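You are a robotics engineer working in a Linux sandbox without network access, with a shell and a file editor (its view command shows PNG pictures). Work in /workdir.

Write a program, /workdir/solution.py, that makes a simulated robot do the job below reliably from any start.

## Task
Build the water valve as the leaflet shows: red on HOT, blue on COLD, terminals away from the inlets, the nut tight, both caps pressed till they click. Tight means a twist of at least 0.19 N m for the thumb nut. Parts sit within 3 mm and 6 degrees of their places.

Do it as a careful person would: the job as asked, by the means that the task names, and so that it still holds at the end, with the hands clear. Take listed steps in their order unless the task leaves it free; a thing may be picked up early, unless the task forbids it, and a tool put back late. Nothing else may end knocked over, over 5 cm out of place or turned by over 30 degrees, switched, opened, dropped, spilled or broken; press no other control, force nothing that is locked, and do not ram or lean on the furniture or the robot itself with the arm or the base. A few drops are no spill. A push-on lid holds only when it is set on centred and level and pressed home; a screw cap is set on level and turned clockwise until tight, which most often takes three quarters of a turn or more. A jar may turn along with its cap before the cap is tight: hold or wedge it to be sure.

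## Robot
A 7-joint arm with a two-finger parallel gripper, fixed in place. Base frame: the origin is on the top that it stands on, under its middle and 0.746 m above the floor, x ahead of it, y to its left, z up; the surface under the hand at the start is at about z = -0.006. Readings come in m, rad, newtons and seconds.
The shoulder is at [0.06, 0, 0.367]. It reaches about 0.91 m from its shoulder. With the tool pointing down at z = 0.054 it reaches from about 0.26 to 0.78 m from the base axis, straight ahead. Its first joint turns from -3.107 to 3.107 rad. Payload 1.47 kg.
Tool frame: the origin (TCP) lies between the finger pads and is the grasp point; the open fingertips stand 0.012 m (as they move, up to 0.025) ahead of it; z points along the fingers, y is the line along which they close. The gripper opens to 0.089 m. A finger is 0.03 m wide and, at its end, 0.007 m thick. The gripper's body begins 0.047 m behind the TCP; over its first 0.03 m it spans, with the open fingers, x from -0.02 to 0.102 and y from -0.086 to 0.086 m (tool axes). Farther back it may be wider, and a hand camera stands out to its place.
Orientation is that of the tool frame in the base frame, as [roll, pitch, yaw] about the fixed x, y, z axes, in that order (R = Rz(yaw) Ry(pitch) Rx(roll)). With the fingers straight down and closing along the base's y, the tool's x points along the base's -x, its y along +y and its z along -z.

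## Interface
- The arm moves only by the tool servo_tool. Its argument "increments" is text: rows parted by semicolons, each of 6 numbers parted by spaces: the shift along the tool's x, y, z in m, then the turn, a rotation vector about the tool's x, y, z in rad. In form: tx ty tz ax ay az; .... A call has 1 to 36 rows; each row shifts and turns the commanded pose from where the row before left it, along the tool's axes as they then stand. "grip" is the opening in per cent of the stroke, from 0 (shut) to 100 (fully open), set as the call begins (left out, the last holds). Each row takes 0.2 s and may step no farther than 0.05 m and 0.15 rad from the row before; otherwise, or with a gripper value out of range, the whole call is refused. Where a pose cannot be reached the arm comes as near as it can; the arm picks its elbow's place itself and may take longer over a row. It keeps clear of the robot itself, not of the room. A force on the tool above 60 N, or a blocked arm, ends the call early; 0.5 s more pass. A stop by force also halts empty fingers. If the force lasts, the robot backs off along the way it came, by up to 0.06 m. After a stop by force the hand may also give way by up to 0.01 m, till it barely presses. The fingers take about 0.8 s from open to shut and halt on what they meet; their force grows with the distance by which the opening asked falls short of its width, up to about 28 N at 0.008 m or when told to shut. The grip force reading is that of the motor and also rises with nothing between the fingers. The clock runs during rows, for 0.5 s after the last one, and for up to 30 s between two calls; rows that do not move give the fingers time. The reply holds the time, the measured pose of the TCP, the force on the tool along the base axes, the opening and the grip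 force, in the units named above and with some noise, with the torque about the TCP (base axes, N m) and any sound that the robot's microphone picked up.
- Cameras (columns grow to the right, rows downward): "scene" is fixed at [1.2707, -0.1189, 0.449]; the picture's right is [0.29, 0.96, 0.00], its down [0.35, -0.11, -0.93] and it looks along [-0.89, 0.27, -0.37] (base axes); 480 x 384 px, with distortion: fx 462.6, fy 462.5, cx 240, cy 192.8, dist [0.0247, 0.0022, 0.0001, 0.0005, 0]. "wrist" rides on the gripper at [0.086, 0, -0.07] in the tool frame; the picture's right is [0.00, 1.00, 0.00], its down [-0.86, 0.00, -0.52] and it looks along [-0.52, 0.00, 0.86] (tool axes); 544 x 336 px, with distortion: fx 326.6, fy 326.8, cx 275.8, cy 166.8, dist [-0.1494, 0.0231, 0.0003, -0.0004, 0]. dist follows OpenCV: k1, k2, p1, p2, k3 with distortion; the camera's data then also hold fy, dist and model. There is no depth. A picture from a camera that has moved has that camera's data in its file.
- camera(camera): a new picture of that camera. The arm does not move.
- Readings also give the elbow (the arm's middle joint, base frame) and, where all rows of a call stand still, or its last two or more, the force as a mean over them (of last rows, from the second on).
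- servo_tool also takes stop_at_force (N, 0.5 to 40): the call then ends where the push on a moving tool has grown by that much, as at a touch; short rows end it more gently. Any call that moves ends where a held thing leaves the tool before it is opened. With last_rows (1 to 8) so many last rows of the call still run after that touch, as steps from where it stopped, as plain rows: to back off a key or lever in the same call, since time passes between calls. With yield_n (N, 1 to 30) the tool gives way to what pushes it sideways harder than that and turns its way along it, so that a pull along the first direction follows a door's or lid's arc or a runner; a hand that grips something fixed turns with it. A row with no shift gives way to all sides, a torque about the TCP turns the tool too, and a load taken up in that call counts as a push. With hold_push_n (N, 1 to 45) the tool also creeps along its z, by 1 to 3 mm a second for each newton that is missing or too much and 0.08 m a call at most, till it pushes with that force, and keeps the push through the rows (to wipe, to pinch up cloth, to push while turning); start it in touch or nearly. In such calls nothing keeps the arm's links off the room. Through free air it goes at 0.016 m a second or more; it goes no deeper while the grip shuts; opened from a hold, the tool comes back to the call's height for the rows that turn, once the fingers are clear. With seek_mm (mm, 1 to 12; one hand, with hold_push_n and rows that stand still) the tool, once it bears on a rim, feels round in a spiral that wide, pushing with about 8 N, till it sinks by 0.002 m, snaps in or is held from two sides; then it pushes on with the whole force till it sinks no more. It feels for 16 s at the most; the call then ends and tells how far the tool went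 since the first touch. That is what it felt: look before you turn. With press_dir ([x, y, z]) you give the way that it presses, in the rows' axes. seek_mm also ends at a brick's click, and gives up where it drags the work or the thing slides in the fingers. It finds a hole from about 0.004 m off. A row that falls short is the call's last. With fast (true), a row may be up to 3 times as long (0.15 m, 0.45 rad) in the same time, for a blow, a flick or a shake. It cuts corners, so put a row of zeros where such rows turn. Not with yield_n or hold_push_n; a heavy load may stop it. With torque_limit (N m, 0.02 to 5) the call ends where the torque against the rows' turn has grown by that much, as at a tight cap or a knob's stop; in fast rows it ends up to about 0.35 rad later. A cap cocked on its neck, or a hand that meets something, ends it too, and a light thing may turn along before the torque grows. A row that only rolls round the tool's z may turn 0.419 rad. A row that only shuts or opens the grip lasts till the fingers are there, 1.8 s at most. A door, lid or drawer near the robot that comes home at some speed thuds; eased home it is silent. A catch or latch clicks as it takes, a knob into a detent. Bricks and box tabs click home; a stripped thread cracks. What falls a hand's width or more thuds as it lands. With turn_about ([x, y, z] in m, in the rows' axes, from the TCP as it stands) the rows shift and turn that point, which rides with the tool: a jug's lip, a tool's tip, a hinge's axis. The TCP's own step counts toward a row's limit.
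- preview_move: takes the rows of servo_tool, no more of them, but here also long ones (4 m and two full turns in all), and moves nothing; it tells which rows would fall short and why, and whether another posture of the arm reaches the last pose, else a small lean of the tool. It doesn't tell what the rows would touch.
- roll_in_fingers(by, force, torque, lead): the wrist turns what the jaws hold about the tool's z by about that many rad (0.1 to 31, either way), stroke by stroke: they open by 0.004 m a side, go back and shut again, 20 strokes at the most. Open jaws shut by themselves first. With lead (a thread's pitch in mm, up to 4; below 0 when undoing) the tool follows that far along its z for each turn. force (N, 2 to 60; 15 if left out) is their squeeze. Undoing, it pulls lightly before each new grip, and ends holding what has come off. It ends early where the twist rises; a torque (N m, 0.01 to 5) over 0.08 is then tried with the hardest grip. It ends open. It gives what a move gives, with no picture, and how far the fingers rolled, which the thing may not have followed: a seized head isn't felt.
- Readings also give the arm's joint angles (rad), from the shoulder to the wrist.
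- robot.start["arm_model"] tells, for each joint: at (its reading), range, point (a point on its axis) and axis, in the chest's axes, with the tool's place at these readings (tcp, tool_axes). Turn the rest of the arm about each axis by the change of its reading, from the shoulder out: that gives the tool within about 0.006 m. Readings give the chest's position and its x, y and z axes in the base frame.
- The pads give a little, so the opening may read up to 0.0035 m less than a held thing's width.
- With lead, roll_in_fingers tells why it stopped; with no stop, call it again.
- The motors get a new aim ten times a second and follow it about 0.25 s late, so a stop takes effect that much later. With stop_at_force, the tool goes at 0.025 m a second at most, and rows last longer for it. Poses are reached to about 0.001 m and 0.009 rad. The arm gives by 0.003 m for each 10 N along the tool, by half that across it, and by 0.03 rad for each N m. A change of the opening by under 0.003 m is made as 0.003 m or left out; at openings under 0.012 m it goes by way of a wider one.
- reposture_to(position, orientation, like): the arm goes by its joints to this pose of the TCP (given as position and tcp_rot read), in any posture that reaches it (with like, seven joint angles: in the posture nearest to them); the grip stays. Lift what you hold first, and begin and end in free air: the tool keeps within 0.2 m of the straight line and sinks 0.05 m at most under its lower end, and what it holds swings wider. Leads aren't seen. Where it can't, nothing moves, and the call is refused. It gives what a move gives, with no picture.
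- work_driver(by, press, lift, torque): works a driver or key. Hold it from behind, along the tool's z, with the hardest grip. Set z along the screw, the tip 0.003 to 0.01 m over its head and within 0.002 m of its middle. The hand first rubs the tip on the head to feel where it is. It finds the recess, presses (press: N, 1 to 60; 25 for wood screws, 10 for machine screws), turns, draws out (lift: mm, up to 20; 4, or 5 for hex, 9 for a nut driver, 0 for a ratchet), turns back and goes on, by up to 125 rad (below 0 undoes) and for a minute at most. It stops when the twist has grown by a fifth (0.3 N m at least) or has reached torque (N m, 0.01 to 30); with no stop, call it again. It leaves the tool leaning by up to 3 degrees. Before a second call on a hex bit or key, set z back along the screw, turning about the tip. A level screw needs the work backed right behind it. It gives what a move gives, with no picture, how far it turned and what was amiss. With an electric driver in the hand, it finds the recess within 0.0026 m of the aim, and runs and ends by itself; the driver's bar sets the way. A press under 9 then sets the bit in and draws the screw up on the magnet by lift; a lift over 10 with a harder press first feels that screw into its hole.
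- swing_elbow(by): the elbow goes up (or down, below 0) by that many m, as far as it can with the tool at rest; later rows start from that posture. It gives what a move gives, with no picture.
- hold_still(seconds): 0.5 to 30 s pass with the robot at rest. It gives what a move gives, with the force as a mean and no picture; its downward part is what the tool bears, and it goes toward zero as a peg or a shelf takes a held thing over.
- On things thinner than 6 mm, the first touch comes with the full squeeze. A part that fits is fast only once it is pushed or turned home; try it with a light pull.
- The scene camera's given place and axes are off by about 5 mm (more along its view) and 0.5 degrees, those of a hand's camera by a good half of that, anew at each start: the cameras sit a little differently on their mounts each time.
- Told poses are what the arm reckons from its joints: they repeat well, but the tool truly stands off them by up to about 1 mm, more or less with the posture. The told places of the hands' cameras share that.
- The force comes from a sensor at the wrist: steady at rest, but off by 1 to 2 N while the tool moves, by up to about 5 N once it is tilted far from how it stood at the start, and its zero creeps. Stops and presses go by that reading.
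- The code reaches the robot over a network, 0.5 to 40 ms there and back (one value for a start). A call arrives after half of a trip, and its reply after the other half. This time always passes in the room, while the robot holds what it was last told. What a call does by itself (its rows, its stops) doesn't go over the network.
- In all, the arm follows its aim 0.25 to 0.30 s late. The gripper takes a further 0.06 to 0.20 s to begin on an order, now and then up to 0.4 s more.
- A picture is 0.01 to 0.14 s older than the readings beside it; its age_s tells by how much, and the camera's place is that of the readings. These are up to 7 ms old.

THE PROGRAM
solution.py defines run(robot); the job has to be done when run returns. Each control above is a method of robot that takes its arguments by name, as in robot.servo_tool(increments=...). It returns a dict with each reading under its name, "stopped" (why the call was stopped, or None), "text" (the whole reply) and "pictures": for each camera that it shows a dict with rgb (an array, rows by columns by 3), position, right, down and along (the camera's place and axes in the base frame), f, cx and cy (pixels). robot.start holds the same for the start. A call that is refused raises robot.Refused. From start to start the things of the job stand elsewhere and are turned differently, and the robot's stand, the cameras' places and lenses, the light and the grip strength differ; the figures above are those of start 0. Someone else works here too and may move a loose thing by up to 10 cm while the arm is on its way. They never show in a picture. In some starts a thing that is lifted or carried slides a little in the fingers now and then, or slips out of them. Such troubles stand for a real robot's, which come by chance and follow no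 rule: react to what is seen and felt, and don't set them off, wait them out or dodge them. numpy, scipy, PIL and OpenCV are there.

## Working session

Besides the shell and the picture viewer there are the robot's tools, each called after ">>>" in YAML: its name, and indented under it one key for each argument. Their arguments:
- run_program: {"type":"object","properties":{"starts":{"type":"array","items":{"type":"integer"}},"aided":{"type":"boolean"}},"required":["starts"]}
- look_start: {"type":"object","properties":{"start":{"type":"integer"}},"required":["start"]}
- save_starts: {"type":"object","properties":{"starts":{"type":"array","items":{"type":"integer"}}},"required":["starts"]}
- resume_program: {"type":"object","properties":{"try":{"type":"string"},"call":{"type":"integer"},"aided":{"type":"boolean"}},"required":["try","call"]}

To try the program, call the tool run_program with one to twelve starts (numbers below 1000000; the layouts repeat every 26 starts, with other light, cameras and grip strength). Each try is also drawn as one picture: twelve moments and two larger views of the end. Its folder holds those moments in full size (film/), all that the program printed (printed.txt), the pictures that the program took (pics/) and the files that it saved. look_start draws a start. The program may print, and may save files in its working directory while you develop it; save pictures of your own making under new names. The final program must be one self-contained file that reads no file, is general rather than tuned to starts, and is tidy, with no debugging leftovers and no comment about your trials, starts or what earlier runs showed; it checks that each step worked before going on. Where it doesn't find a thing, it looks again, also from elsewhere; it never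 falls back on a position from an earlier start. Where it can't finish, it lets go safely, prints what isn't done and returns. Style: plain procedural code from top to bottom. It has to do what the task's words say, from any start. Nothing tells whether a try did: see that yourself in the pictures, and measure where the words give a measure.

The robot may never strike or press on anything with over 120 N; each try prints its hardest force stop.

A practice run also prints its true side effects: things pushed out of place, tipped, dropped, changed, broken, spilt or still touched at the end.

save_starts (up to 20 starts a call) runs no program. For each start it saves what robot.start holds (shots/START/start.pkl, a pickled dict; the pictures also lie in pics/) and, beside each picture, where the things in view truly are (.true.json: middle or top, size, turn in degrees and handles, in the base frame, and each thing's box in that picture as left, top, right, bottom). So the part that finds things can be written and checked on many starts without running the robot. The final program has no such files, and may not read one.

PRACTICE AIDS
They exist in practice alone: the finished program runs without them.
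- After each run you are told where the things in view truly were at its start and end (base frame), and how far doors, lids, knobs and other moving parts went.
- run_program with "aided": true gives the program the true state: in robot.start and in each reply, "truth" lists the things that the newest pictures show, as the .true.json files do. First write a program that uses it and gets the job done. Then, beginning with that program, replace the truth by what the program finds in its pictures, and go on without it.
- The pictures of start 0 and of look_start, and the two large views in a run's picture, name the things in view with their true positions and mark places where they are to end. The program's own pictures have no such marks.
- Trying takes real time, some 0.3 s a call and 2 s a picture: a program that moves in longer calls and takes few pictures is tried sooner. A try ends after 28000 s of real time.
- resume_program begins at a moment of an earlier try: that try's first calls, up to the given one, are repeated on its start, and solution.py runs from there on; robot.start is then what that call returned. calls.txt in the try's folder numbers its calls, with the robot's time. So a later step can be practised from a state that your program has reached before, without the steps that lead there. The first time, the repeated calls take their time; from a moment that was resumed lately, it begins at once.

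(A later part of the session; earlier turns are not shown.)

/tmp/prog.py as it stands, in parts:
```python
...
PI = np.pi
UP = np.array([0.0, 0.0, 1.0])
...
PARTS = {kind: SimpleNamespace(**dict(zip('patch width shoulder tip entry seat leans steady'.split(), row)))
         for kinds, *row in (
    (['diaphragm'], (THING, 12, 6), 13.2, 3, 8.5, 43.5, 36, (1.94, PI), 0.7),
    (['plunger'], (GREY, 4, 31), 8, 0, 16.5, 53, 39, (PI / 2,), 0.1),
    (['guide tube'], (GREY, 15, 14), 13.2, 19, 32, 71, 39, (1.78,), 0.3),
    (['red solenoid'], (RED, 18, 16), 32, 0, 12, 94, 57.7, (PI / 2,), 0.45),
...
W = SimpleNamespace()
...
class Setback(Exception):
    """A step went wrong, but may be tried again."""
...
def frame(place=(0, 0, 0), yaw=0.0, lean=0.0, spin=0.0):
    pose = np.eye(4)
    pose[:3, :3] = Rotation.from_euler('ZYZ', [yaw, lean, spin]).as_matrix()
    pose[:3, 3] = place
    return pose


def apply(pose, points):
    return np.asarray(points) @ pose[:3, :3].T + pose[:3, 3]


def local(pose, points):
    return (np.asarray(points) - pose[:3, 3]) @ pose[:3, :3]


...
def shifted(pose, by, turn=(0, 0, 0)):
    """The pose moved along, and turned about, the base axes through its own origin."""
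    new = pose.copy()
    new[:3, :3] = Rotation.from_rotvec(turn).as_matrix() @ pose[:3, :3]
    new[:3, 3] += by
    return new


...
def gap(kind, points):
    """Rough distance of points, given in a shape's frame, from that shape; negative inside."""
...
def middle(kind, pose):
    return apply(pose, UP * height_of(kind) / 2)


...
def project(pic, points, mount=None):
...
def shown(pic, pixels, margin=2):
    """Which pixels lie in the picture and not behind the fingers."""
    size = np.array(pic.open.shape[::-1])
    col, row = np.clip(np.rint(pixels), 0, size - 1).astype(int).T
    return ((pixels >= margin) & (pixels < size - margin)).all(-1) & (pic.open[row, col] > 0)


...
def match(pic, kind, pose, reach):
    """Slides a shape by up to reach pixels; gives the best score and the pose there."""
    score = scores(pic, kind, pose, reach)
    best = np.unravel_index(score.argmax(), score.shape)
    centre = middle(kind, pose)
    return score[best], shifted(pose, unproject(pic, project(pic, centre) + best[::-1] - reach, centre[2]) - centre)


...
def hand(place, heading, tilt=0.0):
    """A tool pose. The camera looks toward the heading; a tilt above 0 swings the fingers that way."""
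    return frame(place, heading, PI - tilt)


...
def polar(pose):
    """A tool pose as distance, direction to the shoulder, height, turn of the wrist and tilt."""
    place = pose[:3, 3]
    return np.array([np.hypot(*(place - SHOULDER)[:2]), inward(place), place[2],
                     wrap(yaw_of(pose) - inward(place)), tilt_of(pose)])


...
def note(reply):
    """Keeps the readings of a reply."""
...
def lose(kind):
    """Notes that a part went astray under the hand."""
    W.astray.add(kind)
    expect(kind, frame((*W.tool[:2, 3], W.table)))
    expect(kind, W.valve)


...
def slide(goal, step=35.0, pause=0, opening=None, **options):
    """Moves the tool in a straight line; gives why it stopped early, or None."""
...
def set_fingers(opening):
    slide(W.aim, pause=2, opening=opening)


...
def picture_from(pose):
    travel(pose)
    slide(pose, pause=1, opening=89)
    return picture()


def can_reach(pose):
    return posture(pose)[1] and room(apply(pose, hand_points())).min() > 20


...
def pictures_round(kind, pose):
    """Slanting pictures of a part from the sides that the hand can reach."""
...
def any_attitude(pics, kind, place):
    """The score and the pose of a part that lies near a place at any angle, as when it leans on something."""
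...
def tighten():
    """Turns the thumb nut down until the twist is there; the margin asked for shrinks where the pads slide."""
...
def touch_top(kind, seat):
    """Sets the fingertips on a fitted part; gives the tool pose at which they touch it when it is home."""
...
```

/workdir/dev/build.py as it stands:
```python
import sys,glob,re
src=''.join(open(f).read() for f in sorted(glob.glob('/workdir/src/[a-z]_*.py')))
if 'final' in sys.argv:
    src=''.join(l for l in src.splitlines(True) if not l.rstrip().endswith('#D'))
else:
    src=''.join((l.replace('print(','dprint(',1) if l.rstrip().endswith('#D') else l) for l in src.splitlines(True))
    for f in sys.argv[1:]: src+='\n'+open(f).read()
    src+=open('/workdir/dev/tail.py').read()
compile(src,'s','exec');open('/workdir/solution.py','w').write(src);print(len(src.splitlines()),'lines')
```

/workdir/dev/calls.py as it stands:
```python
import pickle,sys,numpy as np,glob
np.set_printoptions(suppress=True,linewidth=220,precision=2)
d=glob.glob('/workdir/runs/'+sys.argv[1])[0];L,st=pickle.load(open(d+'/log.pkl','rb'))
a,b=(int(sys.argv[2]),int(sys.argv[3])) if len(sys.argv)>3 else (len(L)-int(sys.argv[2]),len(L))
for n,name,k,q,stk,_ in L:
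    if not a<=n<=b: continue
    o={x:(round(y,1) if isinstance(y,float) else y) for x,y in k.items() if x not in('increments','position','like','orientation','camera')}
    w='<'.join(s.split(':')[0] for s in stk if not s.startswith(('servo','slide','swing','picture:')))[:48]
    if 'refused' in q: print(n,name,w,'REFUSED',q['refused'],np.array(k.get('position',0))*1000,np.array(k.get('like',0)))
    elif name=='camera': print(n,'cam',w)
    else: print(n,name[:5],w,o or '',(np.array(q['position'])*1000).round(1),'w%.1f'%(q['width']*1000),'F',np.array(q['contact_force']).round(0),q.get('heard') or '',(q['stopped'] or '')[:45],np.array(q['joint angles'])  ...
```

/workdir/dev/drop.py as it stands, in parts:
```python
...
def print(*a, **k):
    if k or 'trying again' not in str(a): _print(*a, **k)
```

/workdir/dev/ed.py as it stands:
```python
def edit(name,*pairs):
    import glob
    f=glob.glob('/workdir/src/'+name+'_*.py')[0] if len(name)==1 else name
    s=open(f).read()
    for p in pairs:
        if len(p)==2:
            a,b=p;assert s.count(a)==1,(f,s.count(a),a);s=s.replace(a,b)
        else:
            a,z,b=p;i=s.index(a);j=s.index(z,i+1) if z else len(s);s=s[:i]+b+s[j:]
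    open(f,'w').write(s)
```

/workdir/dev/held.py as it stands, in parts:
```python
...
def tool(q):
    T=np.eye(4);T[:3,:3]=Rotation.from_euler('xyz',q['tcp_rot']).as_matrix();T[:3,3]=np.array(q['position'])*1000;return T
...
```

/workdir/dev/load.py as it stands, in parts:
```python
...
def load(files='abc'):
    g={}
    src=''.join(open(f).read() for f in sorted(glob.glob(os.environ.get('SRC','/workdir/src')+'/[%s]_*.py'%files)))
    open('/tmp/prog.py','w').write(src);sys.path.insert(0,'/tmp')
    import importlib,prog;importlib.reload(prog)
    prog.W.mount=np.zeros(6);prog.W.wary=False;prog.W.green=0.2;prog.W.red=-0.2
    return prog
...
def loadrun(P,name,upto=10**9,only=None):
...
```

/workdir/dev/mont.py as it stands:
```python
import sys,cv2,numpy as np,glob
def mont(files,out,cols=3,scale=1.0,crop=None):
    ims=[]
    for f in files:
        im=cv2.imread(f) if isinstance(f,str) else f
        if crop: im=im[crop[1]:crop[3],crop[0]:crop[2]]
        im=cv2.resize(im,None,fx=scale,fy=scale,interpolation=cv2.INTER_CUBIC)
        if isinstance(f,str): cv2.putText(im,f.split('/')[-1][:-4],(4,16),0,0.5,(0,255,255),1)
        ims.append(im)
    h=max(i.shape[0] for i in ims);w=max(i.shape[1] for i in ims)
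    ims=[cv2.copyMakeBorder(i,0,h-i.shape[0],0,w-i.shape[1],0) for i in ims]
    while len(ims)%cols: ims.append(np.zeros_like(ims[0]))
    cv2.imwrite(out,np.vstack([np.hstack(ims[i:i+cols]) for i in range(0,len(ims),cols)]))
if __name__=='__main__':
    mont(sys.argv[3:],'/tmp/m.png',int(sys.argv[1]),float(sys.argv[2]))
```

```bash
cd /workdir/dev; python3 chk.py '027*'; for s in 57 61; do echo == $s; grep -E "roll|thumb nut|SETBACK" ../runs/027_start$s/dev.txt | cut -c1-260 | head -24; done; echo == 56; sed -n '14,70p' ../runs/027_start56/dev.txt | cut -c1-200
```

```text
027_start50 ['blue dust cap MISSING'] rolls [0.3] ['367:travel<set_down<fetch']
027_start55 [] rolls [0.3] []
027_start56 ['valve plunger MISSING', 'guide tube MISSING', 'guide tube MISSING', 'red solenoid MISSING', 'blue solenoid MISSING'] rolls [] []
027_start57 [] rolls [0.3, 0.28, 0.26, 0.24, 0.22, 0.2] ['460:slide<touch_top<fit']
027_start58 [] rolls [0.3] []
027_start59 ['red solenoid e1.2 y-4 t0'] rolls [0.3] []
027_start60 [] rolls [0.3] []
027_start61 ['inlet screen MISSING', 'inlet screen MISSING', 'red dust cap MISSING', 'blue dust cap MISSING'] rolls [0.3] ['488:slide<recover<do_step', '617:slide<recover<do_step', '793:slide<take<fetch', '1416:slide<take<fetch', '1606:slide<recover<do_step', '1754:slide<take<fetch', '1947:slide<take<fetch']
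== 57
#306 SETBACK the fingers shut to 41 mm
#433 locate thumb nut [473.  45.] 0.94 [473.    46.     1.     0.72   0.22]
#452   roll 0.3 [  1.    -0.26 122.2 ] 19.199 None None
#453   roll 0.3 [  0.89  -0.35 120.  ] 15.708 None None
#454   roll 0.3 [  0.88   0.36 119.7 ] 7.348 it turns too hard, or the strokes slip, at about 0.27 N m None
#455   roll 0.28 [ -0.13   0.38 119.9 ] 14.137 None None
#456   roll 0.26 [  0.8   -0.24 120.  ] 12.584 None None
#457   roll 0.24 [  1.17  -2.2  119.9 ] 4.189 None None
#458   roll 0.22 [  1.18  -2.1  119.9 ] 0.035 the arm has no room for the strokes None
#459   roll 0.2 [  1.19  -2.   119.8 ] 0.035 the arm has no room for the strokes None
#478 SETBACK it is no longer where it was seen
== 61
#139 SETBACK it is no longer where it was seen
#466 locate thumb nut [311. -99.] 0.92 [311.   -98.     1.     0.93   0.35]
#485   roll 0.3 [ -0.37  -0.03 120.6 ] 18.151 None None
#486   roll 0.3 [  0.56  -0.02 122.6 ] 16.406 None None
#487   roll 0.3 [ -0.67  -0.29 122.8 ] 7.33 the arm has no room for the strokes None
#487 SETBACK it fell off the stud
#517 on valve thumb nut 0.48 [-0.01  0.    1.   -0.03 -0.06 87.44]
#525 locate thumb nut [351. 142.] 0.53 None
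#603 on valve thumb nut 0.48 [-0.02  0.    1.    0.16 -0.07 87.3 ]
#616 SETBACK it slipped out of the fingers
#646 on valve thumb nut 0.48 [-0.01  0.    1.    0.22 -0.18 87.28]
#654 locate thumb nut [ 666. -109.] 0.45 [ 699.   -105.      0.      0.45    0.13]
#709 locate thumb nut [ 456. -539.] 0.41 [ 432.   -529.      1.      0.31    0.31]
#783 on valve thumb nut 0.47 [-0.    0.    1.   -0.16 -0.14 87.46]
#793 SETBACK it slipped out of the fingers
#823 on valve thumb nut 0.48 [-0.01  0.01  1.    0.17 -0.14 87.47]
#831 locate thumb nut [640. -89.] 0.48 [ 672.   -101.      0.      0.45    0.15]
#885 locate thumb nut [684. -89.] 0.41 [675.   -99.     0.     0.44   0.1 ]
#915 locate thumb nut [ 475. -555.] 0.41 [ 444.  -542.     0.     0.3    0.3]
#989 on valve thumb nut 0.48 [-0.01  0.    1.    0.03 -0.05 87.34]
#1003 SETBACK it is caught
#1033 on valve thumb nut 0.48 [-0.01  0.    1.    0.02 -0.1  87.44]
#1041 locate thumb nut [641. -88.] 0.49 [674.   -99.     0.     0.43   0.1 ]
#1095 locate thumb nut [ 580. -650.] 0.44 [ 579.  -629.     0.     0.3    0.3]
== 56
#89   seek [-0.96 -0.75 -0.05] [0.4, 0.5, 0.5] stopped in row 3: it sank and bears again, or is held from two sides; the commanded pose is now the measured one None
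#93   top [ 0.21  0.28 -0.1 ]
#103 locate diaphragm [378. 228.] 0.84 [378.   227.     1.     0.84   0.31]
#103 grasp 0.5 polar [396.1    3.76  27.08   0.08   0.  ] grip [-5.   -0.   33.29] yaw -2.44 [13.15 26.15] None 97
#109   there 0.79
#112   there 0.67
#113   held [-4.81  0.67 33.22] [-4.86  0.76 33.68] [-4.86  0.04 33.68] [-0. -0.] 12.9
#119   line up [488.34   3.46  62.07   0.11   0.  ] valve [-0.11  0.1   0.01] servo [ 0.36 -0.34  0.27] sag [1 1 1 1 1 1 1 1]
#121   in [ 0.58 -0.01  0.65] [-0.5, 0.3, 0.0] None
#125   top [1.08 0.43 0.1 ]
#135 locate plunger [628.  88.] 0.68 [627.    88.     1.     0.62   0.62]
#135   ends 0.7
#135 grasp 0.5 polar [569.26   3.3   33.57   0.02   0.  ] grip [ 5.   -0.   41.14] yaw -2.97 [ 7.97 20.97] None 52
#141   there 0.56
#144   there 0.63
#145   held [ 5.2  -0.1  41.76] [ 5.38 -0.13 41.26] [ 5.38 -0.01 41.26] [-0. -0.] 8.1
#151   line up [422.01   3.49  72.67   0.08   0.  ] valve [ 0.14 -0.25  0.53] servo [ 0.27  0.13 -0.23] sag [1.   1.   1.   1.   1.   1.   1.   0.17]
#153   in [0.13 0.18 0.04] [0.0, 0.1, 0.1] None
#157   top [ 0.51  0.28 -0.4 ]
#167 locate plunger [353.  98.] 0.54 [345.    96.     1.     0.34  -0.41]
#180 locate plunger [262. 274.] 0.48 [291.   278.     0.     0.39   0.04]
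#180   ends 0.0
#193   round 5 0.46 [ -0.98  -0.19   0.   289.56 281.39  -3.6 ]
#193   any 0.49 [ -0.99  -0.16  -0.01 290.28 278.77  -0.54]
#193   ends 0.0
#226 locate plunger [ 889. -197.] 0.42 None
#236 locate plunger [749. 175.] 0.41 None
#290   patch [-72.  -9.  15.] 0.5
#290   patch [-42.  -3.  45.] 0.45
#290 on valve plunger 0.31 [  0.11   0.11   0.99 -31.83  -3.1   37.74]
#290   ends 0.69
#298 locate plunger [756. 210.] 0.53 None
#308 locate plunger [196.  28.] 0.41 [196.    27.     1.     0.37   0.37]
#308   ends 0.7
#308   round 2 0.37 [  0.     0.     1.   195.59  27.    -7.6 ]
#308   any 0.58 [ -0.47   0.     0.88 198.62  19.52  13.  ]
#308   ends 0.62
#308 grasp 15.4 polar [143.93   3.28  40.47  -0.14   0.3 ] grip [ 4.31 -0.   27.42] yaw -2.78 [ 7.96 20.96] 0.3 1
#317   there 0.15
#317 SETBACK it is no longer where it was seen
#328 locate plunger [199.  20.] 0.64 [195.    27.     1.     0.44   0.44]
#328   ends 0.05
#328   round 2 0.44 [  0.     0.     1.   195.01  27.23  -7.6 ]
#328   any 0.46 [ -0.03  -0.01   1.   197.3   27.46  -6.75]
#328   ends 0.05
#362 locate plunger [571. 192.] 0.43 None
#372 locate plunger [486. 207.] 0.52 [491.   191.     0.     0.28   0.28]
#372   ends 0.0
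#393   round 7 0.38 [  0.97   0.24   0.   446.94 197.22  -3.6 ]
#393   any 0.0 [  0.03   0.23   0.97 474.67 197.27 -19.09]
#393   ends 0.0
#402 locate plunger [411.  88.] 0.5 None
#412 locate plunger [354.  97.] 0.47 [340.    94.     1.     0.37  -0.4 ]
#425 locate plunger [262. 273.] 0.43 [265.   269.     0.     0.32   0.32]
#425   ends 0.0
#436   round 4 0.32 [  0.     0.     1.   263.5  280.78  -7.6 ]
#436   any 0.5 [  0.04   0.28   0.96 263.02 273.26  -4.63]
```

```bash
cd /workdir/dev; python3 calls.py 027_start57 450 462 q | cut -c1-250; python3 calls.py 027_start61 482 488 q| cut -c1-250; python3 - <<'E'
import pickle,glob
for d in sorted(glob.glob('/workdir/runs/02[67]*/log.pkl')):
    L,st=pickle.load(open(d,'rb'))
    out=[]
    for i,(n,name,k,q,stk,_) in enumerate(L):
        if name=='roll_in_fingers':
            if not out: out.append('q7 %.2f'%L[i-1][3]['joint angles'][6])
            out.append('%.1f/%.2f/%s'%(q['fingers rolled'],q['joint angles'][6],(q['stopped'] or '')[:60]))
    print(d[14:-8],*out[:5])
L,st=pickle.load(open('/workdir/runs/027_start61/log.pkl','rb'))
print([l[3].get('text') for l in L if l[0]==487])
E
```

```text
450 servo lower_in<fit<do_step {'stop_at_force': 3} [ 545.2 -143.   138.6] w24.8 F [ 0. -0.  0.]   [-0.27  0.41 -0.01  2.1   0.01  0.63 -0.07]
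451 servo lower_in<fit<do_step {'stop_at_force': 3} [ 545.  -142.8  123.2] w24.8 F [-0.  0.  1.]  stopped in row 10: the force on the tool chan [-0.27  0.44 -0.01  2.1   0.01  0.6  -0.07]
452 roll_ tighten<fit<do_step {'by': 31, 'force': 25, 'torque': 0.3, 'lead': 1.0} [ 543.9 -142.6  120.8] w37.4 F [0. 0. 0.]   [ 0.42  0.59 -0.73  2.08  0.63  0.7   3.  ]
453 roll_ tighten<fit<do_step {'by': 31, 'force': 25, 'torque': 0.3, 'lead': 1.0} [ 544.  -142.5  118.6] w37.4 F [ 0. -0.  0.]   [ 0.44  0.6  -0.75  2.08  0.66  0.7   2.99]
454 roll_ tighten<fit<do_step {'by': 31, 'force': 25, 'torque': 0.3, 'lead': 1.0} [ 544.1 -143.2  118.3] w37.1 F [0. 0. 0.]  it turns too hard, or the strokes slip, at ab [ 0.16  0.5  -0.45  2.1   0.39  0.62  1.53]
455 roll_ tighten<fit<do_step {'by': 31, 'force': 25, 'torque': 0.3, 'lead': 1.0} [ 545.1 -143.1  118.5] w37.4 F [0. 0. 0.]   [ 0.43  0.61 -0.74  2.07  0.65  0.71  2.91]
456 roll_ tighten<fit<do_step {'by': 31, 'force': 25, 'torque': 0.3, 'lead': 1.0} [ 544.1 -142.6  118.6] w37.4 F [ 0. -0.  0.]   [ 0.44  0.6  -0.75  2.08  0.67  0.7   2.96]
457 roll_ tighten<fit<do_step {'by': 31, 'force': 25, 'torque': 0.2, 'lead': 1.0} [ 543.5 -140.7  118.5] w36.7 F [ 0. -0.  0.]   [ 0.87  1.29 -1.41  2.    1.39  1.32  3.08]
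458 roll_ tighten<fit<do_step {'by': 31, 'force': 25, 'torque': 0.2, 'lead': 1.0} [ 543.5 -140.8  118.5] w24.8 F [ 0. -0.  0.]  the arm has no room for the strokes [ 0.87  1.3  -1.41  2.    1.39  1.32  3.08]
459 roll_ tighten<fit<do_step {'by': 31, 'force': 25, 'torque': 0.2, 'lead': 1.0} [ 543.5 -140.9  118.4] w24.8 F [ 0. -0.  0.]  the arm has no room for the strokes [ 0.87  1.3  -1.41  2.    1.39  1.32  3.08]
460 servo touch_top<fit<do_step  [ 543.3 -140.4  148.8] w0.0 F [-0. -0. -0.]  stopped in row 4: the held thing left the too [ 0.9   1.56 -1.64  2.    1.54  1.63  3.06]
461 servo touch_top<fit<do_step {'grip': 0.0} [ 544.5 -140.8  147.5] w0.0 F [ 0. -0.  0.]   [ 0.89  1.56 -1.63  1.99  1.54  1.62  3.06]
462 servo touch_top<fit<do_step {'stop_at_force': 2.5} [ 544.5 -140.9  127.1] w0.0 F [ 0. -0.  1.]  stopped in row 17: the force on the tool chan [ 0.9   1.59 -1.6   1.99  1.58  1.6   3.06]
482 cam line_up<fit<do_step
483 servo lower_in<fit<do_step {'stop_at_force': 3} [451.5 -17.1 138.4] w24.5 F [-0. -0. -1.]   [-0.1   0.12  0.05  2.54 -0.01  0.48  0.33]
484 servo lower_in<fit<do_step {'stop_at_force': 3} [452.7 -17.5 123.8] w24.5 F [-0. -0. -0.]  stopped in row 9: the force on the tool chang [-0.09  0.17  0.05  2.53 -0.02  0.44  0.33]
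485 roll_ tighten<fit<do_step {'by': 31, 'force': 25, 'torque': 0.3, 'lead': 1.0} [452.3 -17.3 120.3] w37.4 F [-0. -0. -0.]   [ 0.34  0.2  -0.36  2.52  0.15  0.45  2.66]
486 roll_ tighten<fit<do_step {'by': 31, 'force': 25, 'torque': 0.3, 'lead': 1.0} [453.  -17.9 122.3] w37.4 F [-0. -0. -0.]   [ 0.96  0.32 -0.94  2.51  0.56  0.51  3.05]
487 roll_ tighten<fit<do_step {'by': 31, 'force': 25, 'torque': 0.3, 'lead': 1.0} [451.9 -17.3 122.5] w24.5 F [-0. -1. -0.]  the arm has no room for the strokes [ 1.42  1.22 -1.48  2.42  1.4   1.25  3.08]
488 servo recover<do_step  [451.3 -17.6 143.1] w0.0 F [-0. -0. -1.]  stopped in row 2: the held thing left the too [ 1.44  1.49 -1.62  2.41  1.49  1.54  3.06]
026_start45 q7 0.36 18.9/3.05/ 15.7/3.06/ 3.2/0.77/the twist at the wrist rose to the torque asked for
026_start46 q7 0.22 19.0/3.06/ 15.7/3.06/ 5.0/1.07/the twist at the wrist rose to the torque asked for
026_start47 q7 0.20 18.9/3.03/ 15.7/3.05/ 3.2/0.45/the twist at the wrist rose to the torque asked for
026_start48 q7 0.27 18.9/3.05/ 15.7/3.06/ 3.4/0.72/the twist at the wrist rose to the torque asked for
026_start49 q7 0.20 18.9/3.01/ 15.7/3.05/ 3.2/0.74/the twist at the wrist rose to the torque asked for
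026_start50
026_start51 q7 0.05 19.2/3.08/ 15.5/3.06/ 3.1/0.28/the twist at the wrist rose to the torque asked for
026_start54 q7 0.10 19.0/3.07/ 15.7/3.06/ 2.3/1.88/the twist at the wrist rose to the torque asked for
027_start50 q7 0.07 19.0/3.06/ 15.7/3.06/ 2.3/1.62/the twist at the wrist rose to the torque asked for
027_start55 q7 -0.28 19.4/3.06/ 15.7/3.05/ 3.2/0.72/the twist at the wrist rose to the torque asked for
027_start56
027_start57 q7 -0.07 19.2/3.00/ 15.7/2.99/ 7.3/1.53/it turns too hard, or the strokes slip, at about 0.27 N m 14.1/2.91/
027_start58 q7 0.23 18.3/2.71/ 16.4/3.06/ 2.3/1.86/the twist at the wrist rose to the torque asked for
027_start59 q7 0.11 19.0/3.06/ 15.7/3.06/ 3.2/0.87/the twist at the wrist rose to the torque asked for
027_start60 q7 0.04 19.0/3.07/ 15.9/3.06/ 3.0/0.74/the twist at the wrist rose to the torque asked for
027_start61 q7 0.33 18.2/2.66/ 16.4/3.05/ 7.3/3.08/the arm has no room for the strokes
['time_s: 867.3\nposition: [0.4519, -0.0173, 0.1225]\ntcp_rot: [3.131, -0.003, 2.252]\ncontact_force: [-0.5, -0.7, -0.3]\ntorque: [0.11, -0.04, -0.02]\nwidth: 0.0245\ngrasp_force: 27.8\njoint angles: [1.424, 1.216, -1.484, 2.417, 1.403, 1.255, 3.079]\nelbow: [0.1521, 0.2658, 0.4639]\nchest position: [-0.0, 0.0, 0.3669]\nchest axes: [[1.0, 0.0, 0.0], [0.0, 1.0, 0.0], [0.0, 0.0, 1.0]]\nfingers rolled: 7.33\nstrokes: 8\nstopped: the arm has no room for the strokes']
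```

```bash
cd /workdir/dev; cat > /tmp/v.py <<'E'
from load import *
from mont import mont
P=load('abcdefg');W=P.W
pics,_=loadrun(P,'027_start56',330,lambda n,s:300<=n or n<70)
c=np.array([196,27,8.]);ims=[];big=[]
for p in pics:
    px=P.project(p,c)
    if P.shown(p,px):
        pose=P.frame((196,27,W.table));k=100/(30*326/np.linalg.norm(c-p.told[:3,3]))
        im=cv2.warpAffine(p.rgb[...,::-1].copy(),np.array([[k,0,100-k*px[0]],[0,k,100-k*px[1]]]),(200,200),flags=cv2.INTER_CUBIC)
        cv2.putText(im,'%d %.2f'%(p.n,P.match(p,'plunger',pose,2)[0]),(2,14),0,.5,(0,255,255));ims.append(im)
        print(p.n,p.told[:3,3].round(),P.polar(p.T))
mont(ims,'/tmp/m.png',5)
E
PYTHONPATH=. python3 /tmp/v.py
```

```text
Traceback (most recent call last):
  File "/tmp/v.py", line 1, in <module>
    from load import *
  File "/workdir/dev/load.py", line 1, in <module>
    import os,sys,glob,pickle,time,numpy as np,cv2
ModuleNotFoundError: No module named 'cv2'
```

View /tmp/m.png

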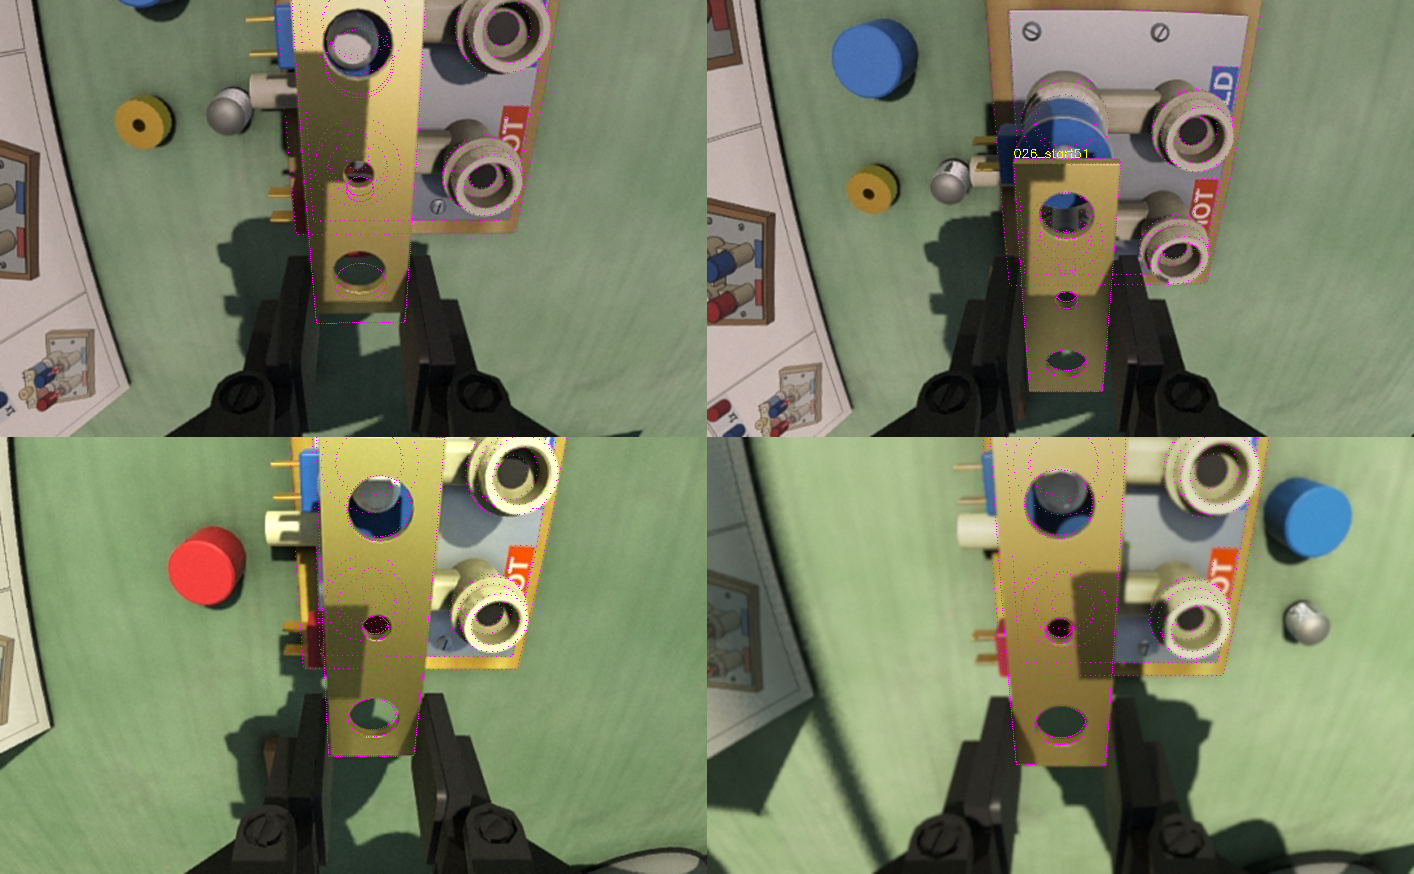

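```bash
cd /workdir/dev; cp /tmp/v.py v1.py; python3 v1.py
```

```text
4 [483.  -0. 493.] [379.8    3.14 390.2   -0.    -0.5 ]
7 [ 430. -222.  390.] [337.7   2.6 328.8  -0.    0.1]
10 [261. 382. 400.] [345.73   4.23 328.6    0.    -0.02]
13 [425. 230. 425.] [374.82   3.7  328.9    0.    -0.37]
16 [487. -66. 421.] [368.51   2.99 329.    -0.    -0.29]
303 [415. 118. 171.] [272.25   3.51 127.9   -0.17   0.28]
308 [433.  30. 170.] [272.06   3.18 127.2    0.17   0.28]
317 [322.  19. 130.] [159.51   3.26  89.5   -0.13   0.3 ]
323 [420. 100. 168.] [271.74   3.46 126.5   -0.17   0.29]
328 [433.  10. 169.] [271.24   3.12 126.5    0.16   0.29]
```

View /tmp/m.png

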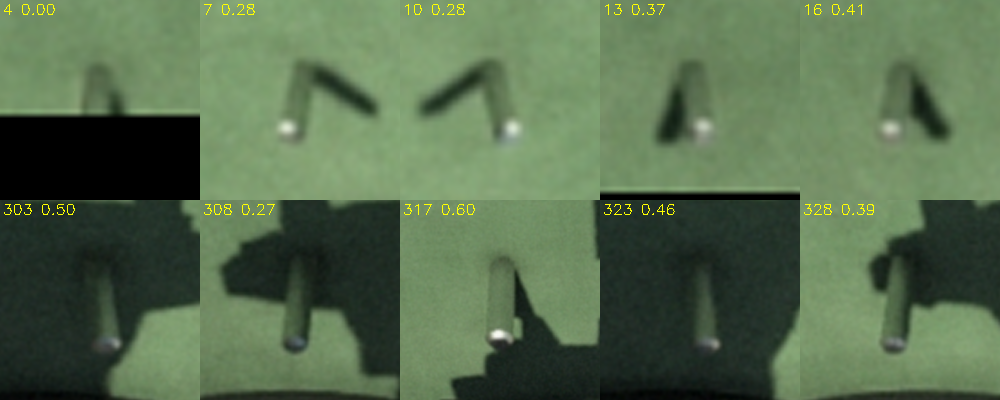

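```bash
cd /workdir/dev; cat > e.py <<'E'
from ed import edit
edit('e',("def pictures_round(","def any_attitude(",'''def pictures_round(kind, pose):
    """Slanting pictures of a part from the sides that the hand can reach."""
    place = middle(kind, pose)
    height = 160 if gap('valve', local(W.valve, place)) > 90 else 200
    for count, tilts in ((6, [0]), (12, [0, 0.3, -0.2]), (18, [0, 0.3, -0.2, 0.45])):
        tools = []
        for heading in np.arctan2(pose[1, 2], pose[0, 2]) + np.arange(count) * 2 * PI / count:
            eye = apply(frame((*place[:2], W.table), heading), (-0.89 * height, 0, height))
            tools += [tool for tool in (hand(eye, heading, tilt) @ frame(-EYE) for tilt in tilts) if can_reach(tool)][:1]
        if len(tools) >= 4:
            break
    return [picture_from(tool) for tool in sorted(tools, key=lambda tool: polar(tool)[3])]


'''),("    if score < 0.7:\n        other_score","    if score < 0.7 and len(pics) > 3:\n        other_score"),
("        for _ in range(6):\n            hunches","        if height == 180:\n            empty = []\n        for _ in range(8):\n            hunches"))
edit('d',("frame((-86, aside, 70))","frame((0, aside, 0) - EYE)"))
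edit('a',("STAND = ","EYE = np.array([86.0, 0.0, -70.0])\nSTAND = "),("from contextlib","import re\nfrom contextlib"))
edit('g',("def tighten(","def touch_top(",'''def tighten():
    """Turns the thumb nut down until the twist is there with a margin, unwinding the wrist as it goes."""
    W.held, start = None, W.aim
    for _ in range(10):
        reply = note(W.robot.roll_in_fingers(by=9, force=25, torque=0.3, lead=1.0))
        print('  roll', local(W.valve, W.tool[:3, 3]), reply['fingers rolled'], reply['joint angles'][6], reply['stopped'], reply.get('heard'))  #D
        if W.width < PARTS['thumb nut'].width - 4:
            lose('thumb nut')
            raise Setback('it fell off the stud')
        set_fingers(PARTS['thumb nut'].width + 12)
        slide(shifted(start, (W.tool[2, 3] - start[2, 3]) * UP))
        why = reply['stopped'] or ''
        if 'torque' in why or any(float(twist) > 0.24 for twist in re.findall(r'(\\d+\\.\\d+) N m', why)):
            return
    print('thumb nut: its twist could not be confirmed')


'''))
E
python3 e.py; python3 build.py; sed -n '296,300p' ../runs/027_start56/calls.txt | cut -c1-100; cat tail.py
```

```text
1516 lines
296 408.7 s reposture_to
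297 409.9 s servo_tool
298 409.9 s camera
299 413.1 s servo_tool
300 414.0 s servo_tool


import pickle as _pk, time as _time, traceback as _tb, sys as _sys
_LOG = []
_run = run
class _Spy:
    def __init__(self, robot):
        self._r = robot; self.start = robot.start; self.Refused = robot.Refused; self.n = 0
    def __getattr__(self, name):
        f = getattr(self._r, name)
        def call(**k):
            self.n += 1
            st = []; fr = _sys._getframe(1)
            while fr and fr.f_code.co_name != 'run': st.append('%s:%d' % (fr.f_code.co_name, fr.f_lineno)); fr = fr.f_back
            try: r = f(**k)
            except Exception as e:
                _LOG.append((self.n, name, k, {'refused': str(e)}, st, None)); raise
            q = {a: b for a, b in r.items() if a != 'pictures'}
            if name == 'camera': q['shot'] = {a: b for a, b in r['pictures'][k['camera']].items() if a != 'rgb'}
            _LOG.append((self.n, name, k, q, st, _state() if name == 'camera' else None))
            return r
        return call
def _state():
    import copy
    return copy.deepcopy({a: b for a, b in vars(W).items() if a not in ('robot', 'pics', 'reply', 'overview', 'bare_valve', 'fixtures')})
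_out = open('dev.txt', 'w')
def dprint(*a):
    print('#%d' % W.robot.n, *a, file=_out, flush=True)
def run(robot):
    np.set_printoptions(suppress=True, linewidth=200, precision=2)
    t = _time.time(); c = _time.process_time()
    try: _run(_Spy(robot))
    except Exception as e: print('CRASH', repr(e), [(f.name, f.lineno) for f in _tb.extract_tb(e.__traceback__)])
    _pk.dump((_LOG, _state()), open('log.pkl', 'wb'))
    import resource; print('real %d cpu %d mem %d' % (_time.time() - t, _time.process_time() - c, resource.getrusage(0).ru_maxrss / 1024))
```

>>> run_program:
  starts: [56,57,61,62,63,64,65,66]
  aided: true

```text
start 56: the program ran to its end; ended at 1453 s after 945 calls; force stops 1, the hardest at 72 N; side effects: none; picture: runs/028_start56/film.png
truly, at the start (base frame, m): valve diaphragm middle [0.378, 0.227, 0.001], turned -110.0 degrees; valve plunger middle [0.196, 0.027, 0.008], turned 70.0 degrees; guide tube middle [0.448, -0.028, 0.02], turned 46.0 degrees; red solenoid middle [0.739, 0.13, 0.005], turned -67.0 degrees; inlet screen middle [0.337, 0.091, 0.004], turned 136.0 degrees; valve diaphragm middle [0.377, 0.148, 0.001], turned 95.0 degrees; valve plunger middle [0.628, 0.088, 0.008], turned -81.0 degrees; guide tube middle [0.549, 0.251, 0.02], turned 163.0 degrees; blue solenoid middle [0.824, 0.188, 0.005], turned 13.0 degrees; inlet screen middle [0.47, 0.202, 0.004], turned -163.0 degrees; yoke plate middle [0.711, 0.203, 0.006], turned -16.0 degrees; red dust cap middle [0.87, 0.025, 0.005], turned -8.0 degrees; blue dust cap middle [0.591, -0.042, 0.005], turned -72.0 degrees; thumb nut middle [0.716, -0.036, 0.001], turned 164.0 degrees
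truly, at the end (base frame, m): guide tube middle [0.319, 0.252, 0.008], turned -33.0 degrees; red solenoid middle [0.317, 0.262, 0.006], turned -30.0 degrees; valve diaphragm middle [0.388, 0.24, 0.001], turned -11.0 degrees; guide tube middle [0.52, 0.15, 0.059], turned 159.0 degrees; blue solenoid middle [0.519, 0.157, 0.063], turned 5.0 degrees; yoke plate middle [0.491, 0.147, 0.077], turned 4.0 degrees; red dust cap middle [0.466, 0.093, 0.055], turned 86.0 degrees; blue dust cap middle [0.523, 0.098, 0.055], turned 22.0 degrees; thumb nut middle [0.49, 0.148, 0.087], turned 52.0 degrees; plate rest middle [0.711, 0.203, -0.002], turned -16.0 degrees; plunger holder middle [0.302, 0.181, -0.001], turned 5.0 degrees; leaflet middle [0.45, 0.402, 0.125], turned 10.0 degrees
red solenoid: its terminals could not be seen to stand square
The valve is built.
real 1462 cpu 108 mem 314

start 57: the program ran to its end; ended at 1094 s after 612 calls; force stops 0; side effects: none; picture: runs/028_start57/film.png
truly, at the start (base frame, m): valve diaphragm middle [0.736, -0.121, 0.007], turned -175.0 degrees; valve plunger middle [0.761, -0.214, 0.015], turned -61.0 degrees; guide tube middle [0.671, 0.043, 0.026], turned 121.0 degrees; red solenoid middle [0.373, 0.076, 0.012], turned -24.0 degrees; inlet screen middle [0.589, 0.085, 0.01], turned 64.0 degrees; valve diaphragm middle [0.618, 0.002, 0.007], turned 120.0 degrees; valve plunger middle [0.602, 0.049, 0.015], turned 164.0 degrees; guide tube middle [0.645, -0.213, 0.026], turned -102.0 degrees; blue solenoid middle [0.355, -0.12, 0.012], turned 131.0 degrees; inlet screen middle [0.523, -0.232, 0.01], turned 125.0 degrees; yoke plate middle [0.324, -0.196, 0.012], turned -177.0 degrees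; red dust cap middle [0.421, -0.179, 0.012], turned -10.0 degrees; blue dust cap middle [0.339, -0.294, 0.012], turned 173.0 degrees; thumb nut middle [0.473, 0.046, 0.007], turned 64.0 degrees; plate rest middle [0.324, -0.196, 0.005], turned -177.0 degrees; leaflet middle [0.613, -0.38, 0.132], turned -171.0 degrees
truly, at the end (base frame, m): guide tube middle [0.574, -0.139, 0.065], turned 107.0 degrees; red solenoid middle [0.575, -0.147, 0.07], turned -175.0 degrees; guide tube middle [0.516, -0.146, 0.065], turned -96.0 degrees; blue solenoid middle [0.518, -0.153, 0.07], turned -173.0 degrees; yoke plate middle [0.545, -0.143, 0.084], turned -175.0 degrees; red dust cap middle [0.567, -0.087, 0.062], turned -53.0 degrees; blue dust cap middle [0.51, -0.094, 0.062], turned 160.0 degrees; thumb nut middle [0.545, -0.142, 0.094], turned -3.0 degrees; plate rest middle [0.324, -0.196, 0.005], turned -177.0 degrees; plunger holder middle [0.734, -0.168, 0.006], turned -173.0 degrees; leaflet middle [0.613, -0.38, 0.132], turned -171.0 degrees
red solenoid: the fingers shut to 41 mm; trying again
The valve is built.
real 1220 cpu 63 mem 271

start 61: the program ran to its end; ended at 1103 s after 640 calls; force stops 0; side effects: none; picture: runs/028_start61/film.png
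truly, at the start (base frame, m): valve diaphragm middle [0.29, -0.025, 0.008], turned 49.0 degrees; valve plunger middle [0.439, 0.134, 0.016], turned 28.0 degrees; guide tube middle [0.57, -0.117, 0.027], turned 170.0 degrees; red solenoid middle [0.681, -0.335, 0.013], turned 11.0 degrees; inlet screen middle [0.237, 0.201, 0.011], turned 0.0 degrees; valve diaphragm middle [0.224, 0.014, 0.008], turned 122.0 degrees; valve plunger middle [0.253, 0.12, 0.016], turned -150.0 degrees; guide tube middle [0.302, 0.236, 0.027], turned 124.0 degrees; blue solenoid middle [0.556, -0.302, 0.013], turned 130.0 degrees; inlet screen middle [0.479, 0.063, 0.011], turned -40.0 degrees; yoke plate middle [0.67, -0.096, 0.013], turned -40.0 degrees; red dust cap middle [0.311, -0.206, 0.013], turned -140.0 degrees; blue dust cap middle [0.63, -0.193, 0.013], turned -126.0 degrees; thumb nut middle [0.311, -0.098, 0.008], turned 141.0 degrees; plate rest middle [0.67, -0.096, 0.006], turned -40.0 degrees; plunger holder middle [0.343, 0.14, 0.016], turned -41.0 degrees
truly, at the end (base frame, m): guide tube middle [0.474, -0.036, 0.066], turned 164.0 degrees; red solenoid middle [0.435, 0.007, 0.071], turned -41.0 degrees; guide tube middle [0.43, 0.001, 0.066], turned 60.0 degrees; blue solenoid middle [0.479, -0.031, 0.071], turned -40.0 degrees; yoke plate middle [0.452, -0.018, 0.085], turned -41.0 degrees; red dust cap middle [0.396, -0.038, 0.063], turned -52.0 degrees; blue dust cap middle [0.44, -0.076, 0.063], turned -57.0 degrees; thumb nut middle [0.452, -0.017, 0.095], turned 86.0 degrees; plunger holder middle [0.343, 0.14, 0.016], turned -41.0 degrees; plate rest middle [0.67, -0.096, 0.006], turned -40.0 degrees; leaflet middle [0.62, 0.206, 0.132], turned -48.0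 degrees
diaphragm: it is no longer where it was seen; trying again
The valve is built.
real 1199 cpu 68 mem 276

start 62: the program ran to its end; ended at 1301 s after 806 calls; force stops 0; side effects: none; picture: runs/028_start62/film.png
truly, at the start (base frame, m): valve diaphragm middle [0.289, 0.097, 0.002], turned 155.0 degrees; valve plunger middle [0.41, 0.184, 0.009], turned 172.0 degrees; guide tube middle [0.366, 0.399, 0.021], turned -150.0 degrees; red solenoid middle [0.779, 0.23, 0.006], turned -150.0 degrees; inlet screen middle [0.221, 0.167, 0.005], turned 93.0 degrees; valve diaphragm middle [0.468, 0.066, 0.002], turned 105.0 degrees; valve plunger middle [0.524, 0.248, 0.009], turned -68.0 degrees; guide tube middle [0.277, 0.25, 0.021], turned 171.0 degrees; blue solenoid middle [0.722, 0.334, 0.006], turned -83.0 degrees; inlet screen middle [0.332, 0.13, 0.005], turned 133.0 degrees; yoke plate middle [0.578, 0.416, 0.007], turned 11.0 degrees; red dust cap middle [0.534, 0.183, 0.006], turned 27.0 degrees; blue dust cap middle [0.624, 0.266, 0.006], turned 166.0 degrees; thumb nut middle [0.398, 0.137, 0.002], turned 21.0 degrees; plunger holder middle [0.235, 0.352, 0.0], turned 4.0 degrees
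truly, at the end (base frame, m): guide tube middle [0.394, 0.315, 0.06], turned -176.0 degrees; red solenoid middle [0.394, 0.323, 0.064], turned 3.0 degrees; guide tube middle [0.452, 0.317, 0.06], turned 144.0 degrees; blue solenoid middle [0.451, 0.325, 0.064], turned 3.0 degrees; yoke plate middle [0.423, 0.316, 0.079], turned 3.0 degrees; red dust cap middle [0.397, 0.262, 0.056], turned 100.0 degrees; blue dust cap middle [0.455, 0.266, 0.056], turned -130.0 degrees; thumb nut middle [0.423, 0.316, 0.089], turned -42.0 degrees; plate rest middle [0.578, 0.416, -0.001], turned 11.0 degrees; plunger holder middle [0.235, 0.352, 0.0], turned 4.0 degrees; leaflet middle [0.397, 0.548, 0.126], turned 4.0 degrees
diaphragm: it is no longer where it was seen; trying again
red solenoid: it slipped out of the fingers; trying again
The valve is built.
real 1318 cpu 91 mem 314

start 63: the program ran to its end; ended at 1136 s after 680 calls; force stops 0; side effects: none; picture: runs/028_start63/film.png
truly, at the start (base frame, m): valve diaphragm middle [0.453, 0.361, 0.003], turned -19.0 degrees; valve plunger middle [0.45, 0.087, 0.01], turned 170.0 degrees; guide tube middle [0.307, 0.145, 0.022], turned 85.0 degrees; red solenoid middle [0.773, 0.197, 0.007], turned 48.0 degrees; inlet screen middle [0.107, 0.368, 0.006], turned 46.0 degrees; valve diaphragm middle [0.371, 0.021, 0.003], turned -67.0 degrees; valve plunger middle [0.443, 0.15, 0.01], turned -59.0 degrees; guide tube middle [0.21, 0.119, 0.022], turned 31.0 degrees; blue solenoid middle [0.295, 0.238, 0.007], turned 18.0 degrees; inlet screen middle [0.283, 0.379, 0.006], turned 173.0 degrees; yoke plate middle [0.531, 0.4, 0.008], turned 0.0 degrees; red dust cap middle [0.727, 0.328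, 0.007], turned 97.0 degrees; blue dust cap middle [0.559, 0.322, 0.007], turned -107.0 degrees; thumb nut middle [0.673, 0.321, 0.003], turned 165.0 degrees; leaflet middle [0.402, 0.552, 0.127], turned 5.0 degrees; plate rest middle [0.531, 0.4, 0.0], turned 0.0 degrees
truly, at the end (base frame, m): guide tube middle [0.407, 0.28, 0.061], turned 96.0 degrees; red solenoid middle [0.406, 0.288, 0.065], turned 2.0 degrees; guide tube middle [0.465, 0.28, 0.061], turned 23.0 degrees; blue solenoid middle [0.465, 0.288, 0.065], turned 0.0 degrees; yoke plate middle [0.435, 0.28, 0.08], turned 0.0 degrees; red dust cap middle [0.407, 0.227, 0.057], turned 162.0 degrees; blue dust cap middle [0.465, 0.228, 0.057], turned -47.0 degrees; thumb nut middle [0.435, 0.279, 0.09], turned 83.0 degrees; plate rest middle [0.531, 0.4, 0.0], turned 0.0 degrees; plunger holder middle [0.25, 0.326, 0.001], turned 0.0 degrees; leaflet middle [0.402, 0.552, 0.127], turned 5.0 degrees
The valve is built.
real 1220 cpu 64 mem 286

start 64: the program ran to its end; ended at 1086 s after 663 calls; force stops 1, the hardest at 60 N; side effects: none; picture: runs/028_start64/film.png
truly, at the start (base frame, m): valve diaphragm middle [0.134, 0.456, 0.006], turned -156.0 degrees; valve plunger middle [0.378, 0.411, 0.014], turned 15.0 degrees; guide tube middle [0.38, 0.157, 0.025], turned 157.0 degrees; red solenoid middle [0.431, 0.388, 0.011], turned -64.0 degrees; inlet screen middle [0.208, 0.137, 0.009], turned 43.0 degrees; valve diaphragm middle [0.132, 0.281, 0.006], turned -84.0 degrees; valve plunger middle [0.322, 0.209, 0.014], turned -158.0 degrees; guide tube middle [0.452, 0.155, 0.025], turned 95.0 degrees; blue solenoid middle [0.316, 0.09, 0.011], turned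 -109.0 degrees; inlet screen middle [0.095, 0.39, 0.009], turned -120.0 degrees; yoke plate middle [0.561, 0.298, 0.011], turned 6.0 degrees; red dust cap middle [0.729, 0.455, 0.011], turned 137.0 degrees; blue dust cap middle [0.779, 0.363, 0.011], turned -39.0 degrees; thumb nut middle [0.69, 0.271, 0.006], turned -110.0 degrees; plunger holder middle [0.225, 0.358, 0.014], turned 4.0 degrees; leaflet middle [0.401, 0.578, 0.13], turned 16.0 degrees
truly, at the end (base frame, m): guide tube middle [0.384, 0.321, 0.064], turned 151.0 degrees; red solenoid middle [0.384, 0.329, 0.069], turned 3.0 degrees; guide tube middle [0.442, 0.326, 0.064], turned 100.0 degrees; blue solenoid middle [0.442, 0.333, 0.069], turned 6.0 degrees; yoke plate middle [0.413, 0.324, 0.083], turned 4.0 degrees; red dust cap middle [0.388, 0.269, 0.061], turned -160.0 degrees; blue dust cap middle [0.446, 0.273, 0.061], turned 23.0 degrees; thumb nut middle [0.413, 0.323, 0.093], turned -158.0 degrees; plate rest middle [0.561, 0.298, 0.004], turned 6.0 degrees; plunger holder middle [0.225, 0.358, 0.014], turned 4.0 degrees; leaflet middle [0.401, 0.578, 0.13], turned 16.0 degrees
The valve is built.
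real 1148 cpu 57 mem 283

start 65: the program ran to its end; ended at 1031 s after 586 calls; force stops 0; side effects: none; picture: runs/028_start65/film.png
truly, at the start (base frame, m): valve diaphragm middle [0.416, -0.163, 0.004], turned -177.0 degrees; valve plunger middle [0.257, -0.245, 0.011], turned -108.0 degrees; guide tube middle [0.47, -0.277, 0.023], turned -93.0 degrees; red solenoid middle [0.75, -0.299, 0.008], turned 91.0 degrees; inlet screen middle [0.316, -0.172, 0.006], turned -8.0 degrees; valve diaphragm middle [0.355, -0.135, 0.004], turned -154.0 degrees; valve plunger middle [0.392, -0.042, 0.011], turned 102.0 degrees; guide tube middle [0.297, 0.168, 0.023], turned 106.0 degrees; blue solenoid middle [0.608, -0.417, 0.008], turned 159.0 degrees; inlet screen middle [0.461, 0.012, 0.006], turned 171.0 degrees; yoke plate middle [0.695, -0.219, 0.009], turned -72.0 degrees; red dust cap middle [0.409, -0.252, 0.008], turned 139.0 degrees; blue dust cap middle [0.665, -0.337, 0.008], turned 149.0 degrees; thumb nut middle [0.434, -0.375, 0.004], turned 101.0 degrees; plunger holder middle [0.393, 0.056, 0.002], turned -40.0 degrees; leaflet middle [0.639, 0.069, 0.128], turned -40.0 degrees
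truly, at the end (base frame, m): guide tube middle [0.482, -0.081, 0.062], turned -83.0 degrees; red solenoid middle [0.487, -0.075, 0.066], turned -39.0 degrees; guide tube middle [0.528, -0.118, 0.062], turned 47.0 degrees; blue solenoid middle [0.533, -0.112, 0.066], turned -37.0 degrees; yoke plate middle [0.505, -0.099, 0.08], turned -39.0 degrees; red dust cap middle [0.449, -0.121, 0.058], turned -131.0 degrees; blue dust cap middle [0.494, -0.158, 0.058], turned -131.0 degrees; thumb nut middle [0.505, -0.099, 0.09], turned 72.0 degrees; plate rest middle [0.695, -0.219, 0.001], turned -72.0 degrees; leaflet middle [0.639, 0.069, 0.128], turned -40.0 degrees; plunger holder middle [0.393, 0.056, 0.002], turned -40.0 degrees
The valve is built.
real 1083 cpu 57 mem 267

start 66: the program ran to its end; ended at 1062 s after 624 calls; force stops 0; side effects: none; picture: runs/028_start66/film.png
truly, at the start (base frame, m): valve diaphragm middle [0.582, 0.362, 0.001], turned 40.0 degrees; valve plunger middle [0.402, 0.107, 0.008], turned 31.0 degrees; guide tube middle [0.392, 0.193, 0.02], turned -72.0 degrees; red solenoid middle [0.51, 0.1, 0.005], turned 5.0 degrees; inlet screen middle [0.238, 0.393, 0.003], turned 30.0 degrees; valve diaphragm middle [0.289, 0.17, 0.001], turned 141.0 degrees; valve plunger middle [0.366, 0.046, 0.008], turned -174.0 degrees; guide tube middle [0.509, 0.356, 0.02], turned 74.0 degrees; blue solenoid middle [0.571, 0.038, 0.005], turned 126.0 degrees; inlet screen middle [0.433, 0.301, 0.003], turned 174.0 degrees; yoke plate middle [0.779, 0.295, 0.006], turned -7.0 degrees; red dust cap middle [0.864, 0.122, 0.005], turned 10.0 degrees; blue dust cap middle [0.64, 0.148, 0.005], turned 101.0 degrees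; thumb nut middle [0.821, 0.178, 0.001], turned 166.0 degrees; plunger holder middle [0.362, 0.323, -0.001], turned -1.0 degrees; leaflet middle [0.562, 0.528, 0.125], turned 6.0 degrees
truly, at the end (base frame, m): guide tube middle [0.575, 0.271, 0.059], turned -83.0 degrees; red solenoid middle [0.518, 0.279, 0.063], turned 0.0 degrees; guide tube middle [0.517, 0.272, 0.059], turned 60.0 degrees; blue solenoid middle [0.576, 0.279, 0.063], turned -2.0 degrees; yoke plate middle [0.546, 0.272, 0.077], turned -1.0 degrees; red dust cap middle [0.516, 0.22, 0.055], turned 89.0 degrees; blue dust cap middle [0.574, 0.219, 0.055], turned -180.0 degrees; thumb nut middle [0.546, 0.272, 0.087], turned 108.0 degrees; plate rest middle [0.779, 0.295, -0.002], turned -7.0 degrees; plunger holder middle [0.362, 0.323, -0.001], turned -1.0 degrees; leaflet middle [0.562, 0.528, 0.125], turned 6.0 degrees
The valve is built.
real 1161 cpu 58 mem 276
```

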